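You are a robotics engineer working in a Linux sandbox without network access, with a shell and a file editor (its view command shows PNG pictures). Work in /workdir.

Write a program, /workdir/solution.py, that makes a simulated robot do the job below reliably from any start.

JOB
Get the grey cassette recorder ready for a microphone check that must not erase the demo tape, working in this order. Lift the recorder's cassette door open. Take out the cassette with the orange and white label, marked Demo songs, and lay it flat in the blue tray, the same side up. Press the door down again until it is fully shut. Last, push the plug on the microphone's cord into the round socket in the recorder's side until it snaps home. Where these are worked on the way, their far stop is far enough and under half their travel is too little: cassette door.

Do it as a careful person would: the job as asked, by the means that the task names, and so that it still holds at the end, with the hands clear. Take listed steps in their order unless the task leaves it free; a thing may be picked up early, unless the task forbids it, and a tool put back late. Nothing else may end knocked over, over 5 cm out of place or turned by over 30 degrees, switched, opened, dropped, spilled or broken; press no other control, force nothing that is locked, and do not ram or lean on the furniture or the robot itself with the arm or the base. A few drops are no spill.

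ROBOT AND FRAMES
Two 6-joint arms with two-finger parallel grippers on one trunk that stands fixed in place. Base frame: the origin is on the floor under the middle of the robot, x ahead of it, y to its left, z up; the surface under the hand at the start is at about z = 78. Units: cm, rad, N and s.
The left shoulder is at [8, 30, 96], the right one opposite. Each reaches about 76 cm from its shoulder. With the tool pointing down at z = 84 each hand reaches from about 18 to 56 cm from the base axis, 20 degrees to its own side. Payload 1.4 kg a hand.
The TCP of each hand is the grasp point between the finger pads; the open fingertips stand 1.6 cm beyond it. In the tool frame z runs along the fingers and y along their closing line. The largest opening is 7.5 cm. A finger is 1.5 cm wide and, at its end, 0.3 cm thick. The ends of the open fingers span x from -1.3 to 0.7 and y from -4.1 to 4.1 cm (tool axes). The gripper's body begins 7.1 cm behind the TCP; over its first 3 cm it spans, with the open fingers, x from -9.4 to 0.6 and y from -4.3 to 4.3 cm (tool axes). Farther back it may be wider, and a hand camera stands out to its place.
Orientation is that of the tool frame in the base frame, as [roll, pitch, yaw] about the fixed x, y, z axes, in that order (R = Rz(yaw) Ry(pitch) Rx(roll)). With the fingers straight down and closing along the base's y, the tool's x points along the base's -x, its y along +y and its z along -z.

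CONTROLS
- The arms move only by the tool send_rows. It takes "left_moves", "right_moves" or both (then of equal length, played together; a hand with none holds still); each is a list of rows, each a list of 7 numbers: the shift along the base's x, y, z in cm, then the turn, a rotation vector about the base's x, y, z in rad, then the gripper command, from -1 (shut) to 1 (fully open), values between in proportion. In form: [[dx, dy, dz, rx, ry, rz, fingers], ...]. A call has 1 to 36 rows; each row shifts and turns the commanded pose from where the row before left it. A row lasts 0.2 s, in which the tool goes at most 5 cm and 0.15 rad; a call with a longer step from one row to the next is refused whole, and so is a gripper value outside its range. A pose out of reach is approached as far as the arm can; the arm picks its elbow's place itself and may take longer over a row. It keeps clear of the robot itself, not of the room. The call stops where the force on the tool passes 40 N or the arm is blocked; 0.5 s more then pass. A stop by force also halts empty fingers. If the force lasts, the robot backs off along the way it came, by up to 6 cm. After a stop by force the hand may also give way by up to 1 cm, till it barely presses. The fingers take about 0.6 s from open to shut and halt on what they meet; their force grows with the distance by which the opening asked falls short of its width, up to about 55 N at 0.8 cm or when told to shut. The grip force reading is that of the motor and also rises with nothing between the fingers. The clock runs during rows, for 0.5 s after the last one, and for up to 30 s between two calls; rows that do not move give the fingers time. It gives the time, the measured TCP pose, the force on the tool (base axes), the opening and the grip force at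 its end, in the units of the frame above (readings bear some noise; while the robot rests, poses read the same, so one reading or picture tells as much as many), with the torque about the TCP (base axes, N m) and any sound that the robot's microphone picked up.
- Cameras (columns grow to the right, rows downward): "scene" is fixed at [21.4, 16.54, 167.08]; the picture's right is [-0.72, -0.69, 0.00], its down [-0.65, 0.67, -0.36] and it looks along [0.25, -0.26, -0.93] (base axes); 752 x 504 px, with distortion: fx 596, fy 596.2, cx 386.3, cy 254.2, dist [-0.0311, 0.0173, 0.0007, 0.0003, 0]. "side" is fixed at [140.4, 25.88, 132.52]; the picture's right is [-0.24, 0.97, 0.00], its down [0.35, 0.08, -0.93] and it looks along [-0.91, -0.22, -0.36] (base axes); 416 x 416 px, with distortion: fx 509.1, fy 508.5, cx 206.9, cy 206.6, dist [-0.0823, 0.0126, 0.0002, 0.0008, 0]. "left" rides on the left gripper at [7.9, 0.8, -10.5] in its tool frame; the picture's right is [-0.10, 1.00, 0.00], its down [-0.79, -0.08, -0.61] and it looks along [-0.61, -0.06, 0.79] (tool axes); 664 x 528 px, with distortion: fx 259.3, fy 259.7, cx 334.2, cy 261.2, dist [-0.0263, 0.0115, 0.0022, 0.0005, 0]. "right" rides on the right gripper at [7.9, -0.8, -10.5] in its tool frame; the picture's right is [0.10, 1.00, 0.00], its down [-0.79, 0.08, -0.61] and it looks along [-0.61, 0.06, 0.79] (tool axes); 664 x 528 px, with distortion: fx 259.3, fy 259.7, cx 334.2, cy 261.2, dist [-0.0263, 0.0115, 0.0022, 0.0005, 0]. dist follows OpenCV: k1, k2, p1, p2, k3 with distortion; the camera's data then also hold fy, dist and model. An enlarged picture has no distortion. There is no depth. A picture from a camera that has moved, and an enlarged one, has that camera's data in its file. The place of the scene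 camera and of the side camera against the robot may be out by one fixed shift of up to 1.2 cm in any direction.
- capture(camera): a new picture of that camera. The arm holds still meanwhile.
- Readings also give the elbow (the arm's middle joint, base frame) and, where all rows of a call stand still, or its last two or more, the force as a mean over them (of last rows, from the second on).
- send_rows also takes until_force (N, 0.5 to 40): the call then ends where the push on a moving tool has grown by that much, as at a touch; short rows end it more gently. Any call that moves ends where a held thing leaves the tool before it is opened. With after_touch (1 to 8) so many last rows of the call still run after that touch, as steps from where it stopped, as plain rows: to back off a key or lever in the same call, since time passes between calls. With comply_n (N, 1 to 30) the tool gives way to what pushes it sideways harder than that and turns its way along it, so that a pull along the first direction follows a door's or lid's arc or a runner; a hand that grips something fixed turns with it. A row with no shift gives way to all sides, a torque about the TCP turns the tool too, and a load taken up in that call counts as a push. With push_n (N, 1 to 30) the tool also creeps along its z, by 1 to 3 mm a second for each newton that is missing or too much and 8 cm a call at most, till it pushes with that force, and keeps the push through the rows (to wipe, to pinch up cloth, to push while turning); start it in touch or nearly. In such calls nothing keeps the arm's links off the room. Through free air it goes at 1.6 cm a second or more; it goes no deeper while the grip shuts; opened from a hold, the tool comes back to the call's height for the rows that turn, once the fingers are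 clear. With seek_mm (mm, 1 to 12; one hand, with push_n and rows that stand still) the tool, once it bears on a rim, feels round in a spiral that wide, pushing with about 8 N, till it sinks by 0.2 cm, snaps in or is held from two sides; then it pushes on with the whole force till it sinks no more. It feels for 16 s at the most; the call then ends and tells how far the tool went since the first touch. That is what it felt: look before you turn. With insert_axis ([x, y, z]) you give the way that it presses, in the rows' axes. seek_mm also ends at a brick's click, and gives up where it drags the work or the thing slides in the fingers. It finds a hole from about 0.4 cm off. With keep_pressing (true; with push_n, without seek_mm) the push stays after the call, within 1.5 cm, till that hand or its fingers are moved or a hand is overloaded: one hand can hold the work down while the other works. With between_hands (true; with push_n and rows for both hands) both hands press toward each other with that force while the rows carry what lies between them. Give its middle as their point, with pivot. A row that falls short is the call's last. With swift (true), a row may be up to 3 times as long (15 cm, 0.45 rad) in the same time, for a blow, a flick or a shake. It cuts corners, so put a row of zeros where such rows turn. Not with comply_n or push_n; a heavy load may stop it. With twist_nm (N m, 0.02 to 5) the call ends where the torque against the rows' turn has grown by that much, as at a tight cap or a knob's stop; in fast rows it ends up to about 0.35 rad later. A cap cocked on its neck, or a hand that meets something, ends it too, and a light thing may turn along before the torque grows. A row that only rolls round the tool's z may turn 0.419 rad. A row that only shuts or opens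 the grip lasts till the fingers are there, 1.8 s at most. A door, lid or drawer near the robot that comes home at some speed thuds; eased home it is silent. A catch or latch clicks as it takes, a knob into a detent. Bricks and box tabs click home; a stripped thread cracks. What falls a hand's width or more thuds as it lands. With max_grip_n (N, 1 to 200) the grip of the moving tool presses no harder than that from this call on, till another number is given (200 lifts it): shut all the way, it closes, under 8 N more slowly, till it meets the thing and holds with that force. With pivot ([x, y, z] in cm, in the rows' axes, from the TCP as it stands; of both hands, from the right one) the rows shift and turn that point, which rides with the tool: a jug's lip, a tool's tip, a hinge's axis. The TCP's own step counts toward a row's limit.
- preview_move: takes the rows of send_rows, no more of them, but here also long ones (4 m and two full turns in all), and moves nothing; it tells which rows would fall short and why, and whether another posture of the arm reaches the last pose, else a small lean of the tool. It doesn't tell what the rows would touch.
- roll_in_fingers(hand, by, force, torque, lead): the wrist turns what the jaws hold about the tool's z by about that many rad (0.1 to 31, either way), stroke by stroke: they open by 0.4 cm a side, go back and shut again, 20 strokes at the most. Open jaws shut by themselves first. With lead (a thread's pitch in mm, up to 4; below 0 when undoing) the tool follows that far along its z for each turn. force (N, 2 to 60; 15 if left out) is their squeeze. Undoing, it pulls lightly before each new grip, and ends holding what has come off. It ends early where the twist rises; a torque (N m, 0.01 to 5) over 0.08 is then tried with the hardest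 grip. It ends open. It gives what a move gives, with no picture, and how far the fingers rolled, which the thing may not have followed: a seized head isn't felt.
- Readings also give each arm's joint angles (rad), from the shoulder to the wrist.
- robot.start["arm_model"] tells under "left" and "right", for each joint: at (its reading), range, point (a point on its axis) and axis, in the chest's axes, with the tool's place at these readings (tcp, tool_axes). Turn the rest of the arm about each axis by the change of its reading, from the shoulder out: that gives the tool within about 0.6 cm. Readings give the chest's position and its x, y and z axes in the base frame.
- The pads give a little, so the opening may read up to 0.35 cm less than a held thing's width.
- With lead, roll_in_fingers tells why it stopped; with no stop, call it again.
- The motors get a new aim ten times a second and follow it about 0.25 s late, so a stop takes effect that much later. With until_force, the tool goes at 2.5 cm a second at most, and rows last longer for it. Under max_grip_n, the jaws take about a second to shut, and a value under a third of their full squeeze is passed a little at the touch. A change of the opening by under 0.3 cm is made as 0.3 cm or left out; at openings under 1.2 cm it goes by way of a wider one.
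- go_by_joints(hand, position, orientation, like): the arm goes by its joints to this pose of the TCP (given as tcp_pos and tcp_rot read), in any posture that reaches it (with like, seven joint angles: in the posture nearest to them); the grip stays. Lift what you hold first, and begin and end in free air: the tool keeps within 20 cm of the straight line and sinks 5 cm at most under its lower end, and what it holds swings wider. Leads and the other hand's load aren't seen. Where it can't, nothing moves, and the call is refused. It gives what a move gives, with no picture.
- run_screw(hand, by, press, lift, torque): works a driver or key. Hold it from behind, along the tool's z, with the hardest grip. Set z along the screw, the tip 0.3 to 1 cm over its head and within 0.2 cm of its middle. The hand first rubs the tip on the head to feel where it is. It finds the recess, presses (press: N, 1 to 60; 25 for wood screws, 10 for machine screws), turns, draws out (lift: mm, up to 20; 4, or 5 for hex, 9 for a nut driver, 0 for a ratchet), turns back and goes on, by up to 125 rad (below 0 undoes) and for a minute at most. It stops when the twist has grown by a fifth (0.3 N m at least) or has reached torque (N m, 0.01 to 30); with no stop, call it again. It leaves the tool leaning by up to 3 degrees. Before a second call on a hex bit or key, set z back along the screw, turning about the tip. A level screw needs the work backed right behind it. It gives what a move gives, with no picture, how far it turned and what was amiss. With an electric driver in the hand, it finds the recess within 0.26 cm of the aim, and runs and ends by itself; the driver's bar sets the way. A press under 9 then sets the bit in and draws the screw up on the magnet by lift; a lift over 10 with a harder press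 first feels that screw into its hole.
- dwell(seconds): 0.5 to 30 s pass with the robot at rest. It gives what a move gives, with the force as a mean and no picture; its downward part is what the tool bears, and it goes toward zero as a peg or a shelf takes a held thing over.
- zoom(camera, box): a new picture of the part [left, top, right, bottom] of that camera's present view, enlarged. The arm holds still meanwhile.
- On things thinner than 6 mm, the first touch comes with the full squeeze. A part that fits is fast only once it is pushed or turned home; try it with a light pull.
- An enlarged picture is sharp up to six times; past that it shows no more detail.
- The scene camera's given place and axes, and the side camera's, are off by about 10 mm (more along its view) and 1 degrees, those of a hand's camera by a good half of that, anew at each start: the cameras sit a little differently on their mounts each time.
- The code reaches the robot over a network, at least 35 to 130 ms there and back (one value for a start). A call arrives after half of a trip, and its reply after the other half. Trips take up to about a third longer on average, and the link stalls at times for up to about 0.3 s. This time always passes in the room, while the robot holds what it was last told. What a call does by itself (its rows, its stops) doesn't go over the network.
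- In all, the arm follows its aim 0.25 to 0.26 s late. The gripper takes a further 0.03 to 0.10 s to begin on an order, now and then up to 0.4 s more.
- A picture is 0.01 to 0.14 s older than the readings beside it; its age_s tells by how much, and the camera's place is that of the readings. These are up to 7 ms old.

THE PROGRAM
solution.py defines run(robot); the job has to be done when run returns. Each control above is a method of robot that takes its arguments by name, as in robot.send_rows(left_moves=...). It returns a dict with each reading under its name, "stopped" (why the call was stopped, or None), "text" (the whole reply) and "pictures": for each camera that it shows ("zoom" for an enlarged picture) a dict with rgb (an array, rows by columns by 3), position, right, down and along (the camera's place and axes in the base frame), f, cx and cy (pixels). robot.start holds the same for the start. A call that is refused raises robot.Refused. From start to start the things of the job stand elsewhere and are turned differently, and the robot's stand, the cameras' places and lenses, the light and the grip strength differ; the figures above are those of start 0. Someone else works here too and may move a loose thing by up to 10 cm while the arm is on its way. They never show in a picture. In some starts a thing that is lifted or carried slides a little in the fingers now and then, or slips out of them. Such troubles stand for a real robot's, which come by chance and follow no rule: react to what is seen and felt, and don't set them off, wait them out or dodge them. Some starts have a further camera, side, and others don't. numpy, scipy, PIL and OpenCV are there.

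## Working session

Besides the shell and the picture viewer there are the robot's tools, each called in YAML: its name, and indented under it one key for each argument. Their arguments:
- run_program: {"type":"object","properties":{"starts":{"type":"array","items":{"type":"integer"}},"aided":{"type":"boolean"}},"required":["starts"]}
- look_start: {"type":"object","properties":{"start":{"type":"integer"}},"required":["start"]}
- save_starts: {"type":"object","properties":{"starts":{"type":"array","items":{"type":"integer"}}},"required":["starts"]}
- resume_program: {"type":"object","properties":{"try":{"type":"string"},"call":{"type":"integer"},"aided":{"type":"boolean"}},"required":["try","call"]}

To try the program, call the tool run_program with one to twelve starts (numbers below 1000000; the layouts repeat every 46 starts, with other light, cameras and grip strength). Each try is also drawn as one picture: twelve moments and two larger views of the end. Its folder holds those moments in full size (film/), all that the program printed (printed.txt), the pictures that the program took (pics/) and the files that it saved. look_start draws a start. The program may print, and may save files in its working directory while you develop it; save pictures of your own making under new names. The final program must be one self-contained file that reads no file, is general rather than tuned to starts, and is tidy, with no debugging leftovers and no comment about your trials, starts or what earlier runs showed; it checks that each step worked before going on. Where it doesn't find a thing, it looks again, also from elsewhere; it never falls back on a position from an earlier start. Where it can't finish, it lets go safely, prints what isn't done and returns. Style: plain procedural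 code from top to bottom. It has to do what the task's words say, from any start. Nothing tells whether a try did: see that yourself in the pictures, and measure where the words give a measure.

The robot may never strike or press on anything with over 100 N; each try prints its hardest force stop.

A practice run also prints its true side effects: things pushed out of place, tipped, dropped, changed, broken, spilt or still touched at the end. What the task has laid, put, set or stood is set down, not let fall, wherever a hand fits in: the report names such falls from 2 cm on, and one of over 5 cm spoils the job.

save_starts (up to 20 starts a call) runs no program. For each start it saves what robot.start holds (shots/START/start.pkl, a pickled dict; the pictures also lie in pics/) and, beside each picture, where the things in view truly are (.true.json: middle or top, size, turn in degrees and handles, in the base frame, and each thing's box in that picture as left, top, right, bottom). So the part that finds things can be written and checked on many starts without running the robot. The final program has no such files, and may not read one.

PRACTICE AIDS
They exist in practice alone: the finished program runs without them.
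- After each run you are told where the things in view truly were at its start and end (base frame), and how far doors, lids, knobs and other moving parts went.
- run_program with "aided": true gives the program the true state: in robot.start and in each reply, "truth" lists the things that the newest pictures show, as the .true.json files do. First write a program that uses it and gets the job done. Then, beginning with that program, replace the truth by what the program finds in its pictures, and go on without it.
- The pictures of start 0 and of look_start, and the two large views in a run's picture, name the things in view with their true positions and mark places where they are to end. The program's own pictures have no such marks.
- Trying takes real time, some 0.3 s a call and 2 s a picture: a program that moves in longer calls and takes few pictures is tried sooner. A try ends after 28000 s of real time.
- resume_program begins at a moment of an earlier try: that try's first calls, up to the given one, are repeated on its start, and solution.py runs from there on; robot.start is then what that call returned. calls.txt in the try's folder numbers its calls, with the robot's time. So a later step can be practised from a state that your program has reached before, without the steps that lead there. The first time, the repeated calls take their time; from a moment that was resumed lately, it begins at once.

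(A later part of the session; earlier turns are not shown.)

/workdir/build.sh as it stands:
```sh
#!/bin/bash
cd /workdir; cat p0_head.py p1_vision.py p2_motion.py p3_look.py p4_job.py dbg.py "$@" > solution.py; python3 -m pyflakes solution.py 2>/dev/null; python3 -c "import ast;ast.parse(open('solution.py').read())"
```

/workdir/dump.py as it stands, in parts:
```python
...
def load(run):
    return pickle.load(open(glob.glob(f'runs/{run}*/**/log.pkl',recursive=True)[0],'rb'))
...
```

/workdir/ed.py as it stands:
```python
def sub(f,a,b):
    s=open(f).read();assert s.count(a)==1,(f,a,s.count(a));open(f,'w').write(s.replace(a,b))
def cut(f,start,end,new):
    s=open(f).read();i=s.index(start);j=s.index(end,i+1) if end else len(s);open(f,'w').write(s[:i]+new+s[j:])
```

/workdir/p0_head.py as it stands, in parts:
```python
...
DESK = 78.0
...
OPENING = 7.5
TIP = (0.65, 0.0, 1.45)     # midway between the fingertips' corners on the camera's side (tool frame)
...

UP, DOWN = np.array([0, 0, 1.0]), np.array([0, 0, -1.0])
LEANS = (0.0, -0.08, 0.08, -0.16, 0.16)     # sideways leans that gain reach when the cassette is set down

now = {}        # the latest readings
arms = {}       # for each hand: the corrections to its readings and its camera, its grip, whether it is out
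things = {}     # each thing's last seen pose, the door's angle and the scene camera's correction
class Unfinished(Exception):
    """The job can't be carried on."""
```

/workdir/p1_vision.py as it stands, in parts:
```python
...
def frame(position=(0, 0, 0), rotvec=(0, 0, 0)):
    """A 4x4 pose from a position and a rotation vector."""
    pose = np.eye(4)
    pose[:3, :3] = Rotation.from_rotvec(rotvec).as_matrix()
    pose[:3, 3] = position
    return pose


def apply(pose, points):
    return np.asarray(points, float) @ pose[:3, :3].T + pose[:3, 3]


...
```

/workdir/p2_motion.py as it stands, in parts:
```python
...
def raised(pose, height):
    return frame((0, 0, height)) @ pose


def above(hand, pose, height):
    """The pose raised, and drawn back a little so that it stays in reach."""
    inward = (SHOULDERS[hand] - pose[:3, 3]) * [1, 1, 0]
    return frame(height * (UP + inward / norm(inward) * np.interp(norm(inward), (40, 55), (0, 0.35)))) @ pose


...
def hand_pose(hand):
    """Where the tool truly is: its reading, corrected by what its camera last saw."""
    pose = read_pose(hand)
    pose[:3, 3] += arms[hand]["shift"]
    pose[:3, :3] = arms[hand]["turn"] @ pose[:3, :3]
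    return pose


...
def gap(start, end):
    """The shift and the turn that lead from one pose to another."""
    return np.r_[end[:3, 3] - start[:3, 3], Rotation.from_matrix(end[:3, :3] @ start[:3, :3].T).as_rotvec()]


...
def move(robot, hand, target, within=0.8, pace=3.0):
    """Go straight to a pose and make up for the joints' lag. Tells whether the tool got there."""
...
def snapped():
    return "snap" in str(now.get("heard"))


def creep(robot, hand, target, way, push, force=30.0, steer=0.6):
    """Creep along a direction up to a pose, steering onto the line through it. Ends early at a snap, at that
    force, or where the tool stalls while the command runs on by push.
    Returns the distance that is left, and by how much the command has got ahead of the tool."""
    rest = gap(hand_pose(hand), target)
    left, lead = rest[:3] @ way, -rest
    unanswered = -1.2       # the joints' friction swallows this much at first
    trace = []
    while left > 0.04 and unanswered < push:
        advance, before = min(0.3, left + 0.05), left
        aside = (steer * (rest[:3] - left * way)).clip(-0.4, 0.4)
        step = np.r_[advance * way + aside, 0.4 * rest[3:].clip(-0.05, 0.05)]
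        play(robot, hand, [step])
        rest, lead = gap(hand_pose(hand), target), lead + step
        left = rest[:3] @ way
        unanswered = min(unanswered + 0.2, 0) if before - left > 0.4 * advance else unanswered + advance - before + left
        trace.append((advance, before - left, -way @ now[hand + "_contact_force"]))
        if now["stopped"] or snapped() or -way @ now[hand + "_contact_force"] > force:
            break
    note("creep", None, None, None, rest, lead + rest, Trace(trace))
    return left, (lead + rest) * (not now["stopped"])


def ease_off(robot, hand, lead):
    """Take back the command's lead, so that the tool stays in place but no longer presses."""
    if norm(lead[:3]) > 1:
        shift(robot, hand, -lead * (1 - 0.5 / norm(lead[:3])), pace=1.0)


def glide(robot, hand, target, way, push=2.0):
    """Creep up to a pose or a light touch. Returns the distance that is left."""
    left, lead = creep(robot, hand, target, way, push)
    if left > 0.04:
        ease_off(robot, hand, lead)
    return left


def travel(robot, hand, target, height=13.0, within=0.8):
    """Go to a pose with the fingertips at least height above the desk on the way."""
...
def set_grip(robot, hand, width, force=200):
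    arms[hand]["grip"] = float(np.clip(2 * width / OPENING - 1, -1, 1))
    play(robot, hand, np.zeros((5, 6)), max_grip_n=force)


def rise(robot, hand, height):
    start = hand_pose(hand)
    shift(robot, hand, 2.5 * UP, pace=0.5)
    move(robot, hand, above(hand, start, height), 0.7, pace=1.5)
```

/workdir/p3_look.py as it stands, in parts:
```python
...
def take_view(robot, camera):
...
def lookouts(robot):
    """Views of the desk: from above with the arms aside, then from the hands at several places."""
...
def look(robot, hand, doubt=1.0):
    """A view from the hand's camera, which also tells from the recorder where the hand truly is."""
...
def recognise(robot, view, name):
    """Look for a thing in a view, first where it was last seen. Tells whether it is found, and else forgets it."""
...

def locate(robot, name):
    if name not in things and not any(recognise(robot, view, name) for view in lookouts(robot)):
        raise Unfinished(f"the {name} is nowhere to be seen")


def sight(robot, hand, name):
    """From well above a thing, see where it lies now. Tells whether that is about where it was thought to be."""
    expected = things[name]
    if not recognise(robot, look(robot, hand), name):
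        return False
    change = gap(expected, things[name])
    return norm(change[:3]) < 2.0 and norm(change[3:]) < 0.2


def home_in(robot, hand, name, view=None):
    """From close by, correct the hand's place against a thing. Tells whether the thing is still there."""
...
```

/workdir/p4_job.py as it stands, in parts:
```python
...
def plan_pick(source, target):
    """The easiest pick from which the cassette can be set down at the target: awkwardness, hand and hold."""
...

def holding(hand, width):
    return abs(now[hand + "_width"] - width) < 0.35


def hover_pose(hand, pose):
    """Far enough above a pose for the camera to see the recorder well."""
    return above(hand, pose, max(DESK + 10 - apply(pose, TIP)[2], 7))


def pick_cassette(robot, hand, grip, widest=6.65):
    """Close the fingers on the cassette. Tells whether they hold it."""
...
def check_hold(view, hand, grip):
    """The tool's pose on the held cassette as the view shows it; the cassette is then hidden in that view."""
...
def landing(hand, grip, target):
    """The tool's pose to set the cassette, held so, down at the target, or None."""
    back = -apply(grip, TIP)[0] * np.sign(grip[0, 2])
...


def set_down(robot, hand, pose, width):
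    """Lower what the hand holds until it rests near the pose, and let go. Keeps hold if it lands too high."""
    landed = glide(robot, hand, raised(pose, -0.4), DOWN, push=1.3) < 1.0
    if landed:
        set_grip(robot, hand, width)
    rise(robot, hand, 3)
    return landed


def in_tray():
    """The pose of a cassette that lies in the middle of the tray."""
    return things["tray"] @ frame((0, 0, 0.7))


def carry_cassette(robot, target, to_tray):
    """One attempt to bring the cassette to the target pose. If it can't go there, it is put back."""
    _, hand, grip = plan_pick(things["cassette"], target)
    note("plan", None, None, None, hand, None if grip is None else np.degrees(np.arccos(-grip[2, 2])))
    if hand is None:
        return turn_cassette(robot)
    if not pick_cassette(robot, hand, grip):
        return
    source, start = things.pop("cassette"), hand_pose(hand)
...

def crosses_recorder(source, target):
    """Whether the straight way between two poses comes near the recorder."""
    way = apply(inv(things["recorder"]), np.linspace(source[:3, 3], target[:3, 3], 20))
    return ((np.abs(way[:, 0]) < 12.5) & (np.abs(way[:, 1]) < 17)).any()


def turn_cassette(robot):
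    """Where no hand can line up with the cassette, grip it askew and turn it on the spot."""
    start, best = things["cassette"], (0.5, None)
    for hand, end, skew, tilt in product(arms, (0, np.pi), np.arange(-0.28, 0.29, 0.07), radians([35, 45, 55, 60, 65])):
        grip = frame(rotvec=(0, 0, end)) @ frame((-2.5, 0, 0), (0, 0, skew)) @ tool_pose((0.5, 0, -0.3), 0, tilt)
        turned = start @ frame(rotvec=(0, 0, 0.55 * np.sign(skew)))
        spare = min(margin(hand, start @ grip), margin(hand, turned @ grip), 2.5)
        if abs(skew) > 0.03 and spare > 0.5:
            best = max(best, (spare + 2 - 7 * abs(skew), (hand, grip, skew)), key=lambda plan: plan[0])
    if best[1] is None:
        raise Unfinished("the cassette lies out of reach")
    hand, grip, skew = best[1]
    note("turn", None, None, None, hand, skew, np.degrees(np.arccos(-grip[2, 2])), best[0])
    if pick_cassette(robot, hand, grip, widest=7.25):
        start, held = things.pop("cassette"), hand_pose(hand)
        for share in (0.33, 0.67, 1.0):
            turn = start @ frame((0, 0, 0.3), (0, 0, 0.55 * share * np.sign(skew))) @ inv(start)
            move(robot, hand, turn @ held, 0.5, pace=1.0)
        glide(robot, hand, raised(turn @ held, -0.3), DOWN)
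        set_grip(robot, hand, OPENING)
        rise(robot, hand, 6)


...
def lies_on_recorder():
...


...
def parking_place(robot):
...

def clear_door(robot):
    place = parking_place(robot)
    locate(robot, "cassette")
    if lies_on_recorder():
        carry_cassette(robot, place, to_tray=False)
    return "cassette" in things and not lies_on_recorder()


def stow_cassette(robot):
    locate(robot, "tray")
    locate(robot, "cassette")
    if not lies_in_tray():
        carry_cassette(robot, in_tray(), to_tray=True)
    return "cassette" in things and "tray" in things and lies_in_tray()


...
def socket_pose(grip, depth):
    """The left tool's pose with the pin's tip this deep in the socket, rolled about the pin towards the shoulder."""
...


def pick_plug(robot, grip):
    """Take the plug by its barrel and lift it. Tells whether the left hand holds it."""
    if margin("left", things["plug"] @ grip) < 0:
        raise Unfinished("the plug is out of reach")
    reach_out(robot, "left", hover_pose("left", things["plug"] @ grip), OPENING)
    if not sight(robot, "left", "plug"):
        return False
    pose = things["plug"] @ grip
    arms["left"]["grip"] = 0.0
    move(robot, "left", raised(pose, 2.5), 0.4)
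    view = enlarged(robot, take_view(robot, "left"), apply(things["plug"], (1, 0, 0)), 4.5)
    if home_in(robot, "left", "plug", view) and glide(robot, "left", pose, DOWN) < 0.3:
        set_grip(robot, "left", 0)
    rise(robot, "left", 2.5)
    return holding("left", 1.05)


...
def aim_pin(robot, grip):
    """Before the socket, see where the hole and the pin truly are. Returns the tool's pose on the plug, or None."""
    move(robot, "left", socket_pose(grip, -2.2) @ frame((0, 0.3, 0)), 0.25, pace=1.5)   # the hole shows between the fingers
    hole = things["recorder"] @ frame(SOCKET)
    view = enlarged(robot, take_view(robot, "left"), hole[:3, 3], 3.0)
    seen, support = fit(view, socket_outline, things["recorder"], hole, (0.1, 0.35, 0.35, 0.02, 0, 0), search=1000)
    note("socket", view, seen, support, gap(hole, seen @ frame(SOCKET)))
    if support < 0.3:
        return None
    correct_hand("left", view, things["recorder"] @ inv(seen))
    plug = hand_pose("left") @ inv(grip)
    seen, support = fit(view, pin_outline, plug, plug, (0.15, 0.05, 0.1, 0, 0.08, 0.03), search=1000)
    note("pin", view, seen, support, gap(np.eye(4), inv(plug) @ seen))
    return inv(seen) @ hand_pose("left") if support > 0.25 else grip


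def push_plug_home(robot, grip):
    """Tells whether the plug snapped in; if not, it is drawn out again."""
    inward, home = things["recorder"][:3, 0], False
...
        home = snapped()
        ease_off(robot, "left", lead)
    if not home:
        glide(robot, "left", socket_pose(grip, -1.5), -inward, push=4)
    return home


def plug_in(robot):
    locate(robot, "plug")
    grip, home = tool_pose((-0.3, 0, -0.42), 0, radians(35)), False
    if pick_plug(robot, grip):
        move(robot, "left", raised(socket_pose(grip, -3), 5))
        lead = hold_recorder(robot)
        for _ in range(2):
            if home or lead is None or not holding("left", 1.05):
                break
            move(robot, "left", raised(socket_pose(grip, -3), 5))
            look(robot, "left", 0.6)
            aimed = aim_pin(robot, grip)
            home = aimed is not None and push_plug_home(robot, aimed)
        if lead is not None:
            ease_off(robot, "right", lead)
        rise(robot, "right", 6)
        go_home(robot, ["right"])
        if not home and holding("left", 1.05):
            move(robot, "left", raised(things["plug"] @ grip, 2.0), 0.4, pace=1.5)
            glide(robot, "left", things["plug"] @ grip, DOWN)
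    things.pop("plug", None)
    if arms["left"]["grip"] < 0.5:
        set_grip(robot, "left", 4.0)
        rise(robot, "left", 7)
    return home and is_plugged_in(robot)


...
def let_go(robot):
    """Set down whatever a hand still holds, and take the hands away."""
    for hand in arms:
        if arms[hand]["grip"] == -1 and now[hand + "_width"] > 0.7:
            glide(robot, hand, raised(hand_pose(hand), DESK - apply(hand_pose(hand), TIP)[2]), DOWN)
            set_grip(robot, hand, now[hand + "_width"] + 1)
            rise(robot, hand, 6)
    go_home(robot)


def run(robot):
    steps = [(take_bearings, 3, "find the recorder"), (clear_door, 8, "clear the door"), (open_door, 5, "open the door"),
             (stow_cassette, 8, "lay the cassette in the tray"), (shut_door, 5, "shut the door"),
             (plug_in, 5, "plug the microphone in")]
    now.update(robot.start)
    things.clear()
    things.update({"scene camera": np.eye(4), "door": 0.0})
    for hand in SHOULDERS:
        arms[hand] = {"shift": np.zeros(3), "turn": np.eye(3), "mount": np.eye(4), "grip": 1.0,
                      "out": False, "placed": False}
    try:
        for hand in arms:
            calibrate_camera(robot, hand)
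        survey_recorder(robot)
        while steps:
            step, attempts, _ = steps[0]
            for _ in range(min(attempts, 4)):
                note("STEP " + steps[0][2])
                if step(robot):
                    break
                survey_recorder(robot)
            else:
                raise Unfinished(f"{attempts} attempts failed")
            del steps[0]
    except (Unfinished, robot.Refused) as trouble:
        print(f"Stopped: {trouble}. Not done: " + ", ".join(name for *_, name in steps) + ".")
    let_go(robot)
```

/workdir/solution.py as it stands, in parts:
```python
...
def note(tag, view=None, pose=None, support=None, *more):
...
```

```bash
cd /workdir; python3 lg.py 026_start7 39:48 | cut -c1-140; python3 - <<'E'
from ed import *
cut('p3_look.py','def locate(robot, name):','def sight(','''def seek(robot, name):
    """Tells whether a thing's place is known, after looking for it from one place after another if need be."""
    return name in things or any(recognise(robot, view, name) for view in lookouts(robot))


def locate(robot, name):
    if not seek(robot, name):
        raise Unfinished(f"the {name} is nowhere to be seen")


''')
cut('p4_job.py','def carry_cassette(','def crosses_recorder(','''def deliver(robot, hand, grip, target, height, to_tray):
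    """Carry the held cassette over the target, and watch it and the tray while setting it down.
    Returns the pose at which it was let go, or None."""
    for _ in range(3):
        pose = landing(hand, grip, target)
        if pose is None or not holding(hand, "cassette"):
            break
        travel(robot, hand, above(hand, pose, 6), height)
        if not holding(hand, "cassette"):
            break
        view = take_view(robot, hand)
        grip = check_hold(view, hand, grip)
        if to_tray:
            if not recognise(robot, view, "tray"):
                break
            moved, target = norm(gap(target, in_tray())[:2]) > 3, in_tray()
            pose = landing(hand, grip, target)
            if moved or pose is None:
                continue
        move(robot, hand, raised(pose, 3.2), 0.4, pace=1.5)
        if not holding(hand, "cassette"):
            break
        view = take_view(robot, hand)
        grip = check_hold(view, hand, grip)
        pose = landing(hand, grip, target)
        if pose is not None and (not to_tray or home_in(robot, hand, "tray", view)) and set_down(robot, hand, pose):
            return target
    return None


def carry_cassette(robot, target, to_tray):
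    """One attempt to bring the cassette to the target pose. If it can't go there, it is put back."""
    _, hand, grip = plan_pick(things["cassette"], target)
    note("plan", None, None, None, hand, None if grip is None else np.degrees(np.arccos(-grip[2, 2])))
    if hand is None:
        turn_cassette(robot)
    elif pick_cassette(robot, hand, grip):
        start = hand_pose(hand)
        height = 8.5 if crosses_recorder(things.pop("cassette"), target) else 5.0
        rise(robot, hand, 3)
        laid = deliver(robot, hand, grip, target, height, to_tray)
        if laid is not None:
            things["cassette"] = laid
            move(robot, hand, hover_pose(hand, raised(hand_pose(hand), -3)))
            view = look(robot, hand)
            for name in ("cassette", "tray") if to_tray else ("cassette",):
                recognise(robot, view, name)
        elif holding(hand, "cassette"):
            note("PUTBACK")
            travel(robot, hand, raised(start, 2.5), height)
            set_down(robot, hand, start)
        else: note("LOST")


''')
cut('p4_job.py','def set_down(','def in_tray(','''def set_down(robot, hand, pose):
    """Lower the held cassette until it rests near the tool's pose, and let go. Keeps hold if it lands too high."""
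    landed = glide(robot, hand, raised(pose, -0.4), DOWN, push=1.3) < 1.0
    if landed:
        set_grip(robot, hand, 6.9)
    rise(robot, hand, 3)
    return landed


''')
cut('p4_job.py','def holding(','def hover_pose(','''def holding(hand, name):
    return arms[hand]["grip"] == -1 and abs(now[hand + "_width"] - GRIPPED[name]) < 0.35


''')
import re
s=open('p4_job.py').read().replace('holding("left", 1.05)','holding("left", "plug")');open('p4_job.py','w').write(s)
sub('p0_head.py','''
UP, DOWN =''','''
# The opening of the fingers when they hold a thing.
GRIPPED = {"cassette": 6.3, "plug": 1.05}

UP, DOWN =''')
cut('p4_job.py','def clear_door(','def stow_cassette(','''def clear_door(robot):
    """Set the cassette aside if it lies on the recorder; one that can't be seen lies under the door."""
    if not seek(robot, "cassette"):
        return True
    if lies_on_recorder():
        carry_cassette(robot, parking_place(robot), to_tray=False)
    return "cassette" in things and not lies_on_recorder()


''')
cut('p4_job.py','def push_plug_home(','def plug_in(','''def push_plug_home(robot, grip):
    """Tells whether the plug snapped in or holds against a light pull; else it is drawn out again."""
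    inward = things["recorder"][:3, 0]
    if glide(robot, "left", socket_pose(grip, 1.2), inward, push=1.5) < 0.5:
        _, lead = creep(robot, "left", socket_pose(grip, 4.7), inward, push=7.5, steer=0.0)    # the socket guides it
        home = snapped()
        ease_off(robot, "left", lead)
        if home:
            return True
    return glide(robot, "left", socket_pose(grip, -1.5), -inward, push=3.0) > 3.3


''')
sub('p4_job.py','for _ in range(min(attempts, 4)):','for _ in range(attempts):')
sub('p4_job.py','(plug_in, 5,','(plug_in, 4,')
sub('p2_motion.py','''    """Creep along a direction up to a pose, steering onto the line through it. Ends early at a snap, at that
    force, or where the tool stalls while the command runs on by push.''','''    """Creep along a direction up to a pose, steering onto the line through it with the gain steer. Ends early
    at a snap, at that force, or where the tool stalls while the command runs on by push.''')
E
cat > final.sh <<'E'
#!/bin/bash
# builds solution.py without the development notes
cd /workdir; cat p0_head.py p1_vision.py p2_motion.py p3_look.py p4_job.py | grep -vE '^\s*(note\(|heard\(|trace\b|else: note\(|for view in views: note\()' | python3 -c "
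import sys,re
s=re.sub(r'\n{4,}','\n\n\n',sys.stdin.read()).rstrip()+'\n'
open('solution.py','w').write(s)"
python3 -c "import ast;ast.parse(open('solution.py').read())"; grep -nE 'note\(|heard\(|trace|snap\(' solution.py; awk 'length>120{print FILENAME": "FNR": "length}' solution.py; wc -l solution.py
E
chmod +x final.sh; ./final.sh
```

```text
39 t134.3 tray scene [ 53.64 -11.14  77.34] y93.4 0.89  
40 t134.3 in tray  [15.22  2.8  -0.07] [ -1.1   2.5 -94.3]  
41 t134.3 plan  right 20.00  
42 t140.3 look right [64.54 11.68 77.99] y1.1 0.73 [ 0.43  0.17 -0.09] [ 0.7  0.1 -0.5]  
43 t140.3 cassette right [49.87  3.88 78.51] y-1.0 0.86  
44 t143.9 cassette near right [50.01  4.36 78.85] y-1.3 0.18 [-0.13 -0.48 -0.33] [0.  0.2 0.3]  
45 t151.6 recorder scene [65.06 11.85 77.96] y0.7 0.73  
46 t151.6 STEP lay the cassette in the tray    
47 t151.6 cassette scene [45.38  6.41 78.24] y-1.2 0.90  
351:        coarse = [blur for blur in (12, 8, 6, 4) if blur < max(np.sqrt(np.trace(stiffness)) / 5, 5)]
solution.py: 1178: 124
solution.py: 1261: 121
1285 solution.py
```

```bash
cd /workdir; python3 - <<'E'
from ed import *
cut('p4_job.py','def set_down(','def in_tray(','''def set_down(robot, hand, pose, within=np.inf):
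    """Lower what the hand holds until it rests, and let go. Tells whether it did:
    the hand keeps hold if it comes to rest more than within above the pose."""
    landed = glide(robot, hand, raised(pose, -0.4), DOWN, push=1.3) - 0.4 < within
    if landed:
        set_grip(robot, hand, now[hand + "_width"] + 0.6)
    rise(robot, hand, 3)
    return landed


''')
sub('p4_job.py','''        if pose is not None and (not to_tray or home_in(robot, hand, "tray", view)) and set_down(robot, hand, pose):
            return target
''','''        if pose is None or to_tray and not home_in(robot, hand, "tray", view):
            continue
        if set_down(robot, hand, pose, within=0.6):
            return target
''')
sub('p4_job.py','move(robot, hand, hover_pose(hand, raised(hand_pose(hand), -3)))','move(robot, hand, above(hand, hand_pose(hand), 7))')
sub('p4_job.py','''        glide(robot, hand, raised(turn @ held, -0.3), DOWN)
        set_grip(robot, hand, OPENING)
        rise(robot, hand, 6)
''','''        set_down(robot, hand, raised(turn @ held, -0.3))
''')
sub('p4_job.py','''            glide(robot, hand, raised(hand_pose(hand), DESK - apply(hand_pose(hand), TIP)[2]), DOWN)
            set_grip(robot, hand, now[hand + "_width"] + 1)
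            rise(robot, hand, 6)
''','''            set_down(robot, hand, raised(hand_pose(hand), DESK - apply(hand_pose(hand), TIP)[2]))
''')
sub('p4_job.py','''    move(robot, "left", socket_pose(grip, -2.2) @ frame((0, 0.3, 0)), 0.25, pace=1.5)   # the hole shows between the fingers
''','''    peep = socket_pose(grip, -2.2) @ frame((0, 0.3, 0))      # from here the hole shows between the fingers
    move(robot, "left", peep, 0.25, pace=1.5)
''')
cut('p4_job.py','    steps = [(take_bearings','    now.update(robot.start)','''    steps = [(take_bearings, 3, "find the recorder"),
             (clear_door, 8, "clear the door"),
             (open_door, 5, "open the door"),
             (stow_cassette, 8, "lay the cassette in the tray"),
             (shut_door, 5, "shut the door"),
             (plug_in, 4, "plug the microphone in")]
''')
E
./final.sh; ./build.sh
cat > t21.py <<'E'
from lg import *
from collections import defaultdict
R=defaultdict(list)
for a in sys.argv[1:]:
  for d in sorted(glob.glob(f'runs/{a}*')):
    f=open(d+'/log.pkl','rb')
    while True:
        try: e=pickle.load(f)
        except EOFError: break
        if e['tag']!='creep': continue
        T=e['more'][2];u=-1.2;peak=-9;best=-9
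        for adv,m,F in T['trace']:
            if m>0.4*adv: u=min(u+.2,0);best=max(best,peak)
            else: u+=adv-m;peak=u
        R[T['by']].append((round(best,1),round(u,1)))
for k,v in R.items(): print(k,len(v),'worst recovered stall',sorted(x[0] for x in v)[-5:],'end',sorted(x[1] for x in v)[::max(1,len(v)//6)])
E
python3 t21.py 026
```

```text
351:        coarse = [blur for blur in (12, 8, 6, 4) if blur < max(np.sqrt(np.trace(stiffness)) / 5, 5)]
1288 solution.py
glide/pick_cassette 12 worst recovered stall [np.float64(0.2), np.float64(0.2), np.float64(0.2), np.float64(0.3), np.float64(0.9)] end [-0.2, 0, 0, 0, 0, 0]
glide/set_down 12 worst recovered stall [np.float64(-0.2), np.float64(0.2), np.float64(0.2), np.float64(0.5), np.float64(0.7)] end [np.float64(1.3), np.float64(1.4), np.float64(1.4), np.float64(1.4), np.float64(1.4), np.float64(1.5)]
glide/lift_tab 12 worst recovered stall [np.float64(-0.8), np.float64(-0.4), np.float64(-0.3), np.float64(0.1), np.float64(0.3)] end [0, 0, 0, np.float64(1.3), np.float64(1.4), np.float64(1.4)]
glide/shut_door 6 worst recovered stall [-9, -9, -9, -9, np.float64(-0.2)] end [np.float64(1.5), np.float64(1.5), np.float64(1.6), np.float64(1.7), np.float64(1.7), np.float64(1.7)]
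glide/pick_plug 6 worst recovered stall [-9, -9, -9, np.float64(-0.4), np.float64(0.2)] end [0, 0, 0, 0, 0, np.float64(0.1)]
hold_recorder/plug_in 12 worst recovered stall [np.float64(-0.4), np.float64(0.0), np.float64(0.2), np.float64(0.3), np.float64(0.3)] end [np.float64(-0.6), np.float64(-0.5), np.float64(-0.2), np.float64(5.1), np.float64(5.2), np.float64(5.4)]
glide/push_plug_home 8 worst recovered stall [np.float64(-0.9), np.float64(-0.8), np.float64(-0.4), np.float64(0.1), np.float64(0.2)] end [0, 0, 0, 0, 0, 0, 0, 0]
push_plug_home/plug_in 7 worst recovered stall [-9, np.float64(2.9), np.float64(4.2), np.float64(4.4), np.float64(5.6)] end [0, 0, 0, np.float64(0.9), np.float64(4.4), np.float64(4.6), np.float64(5.1)]
```

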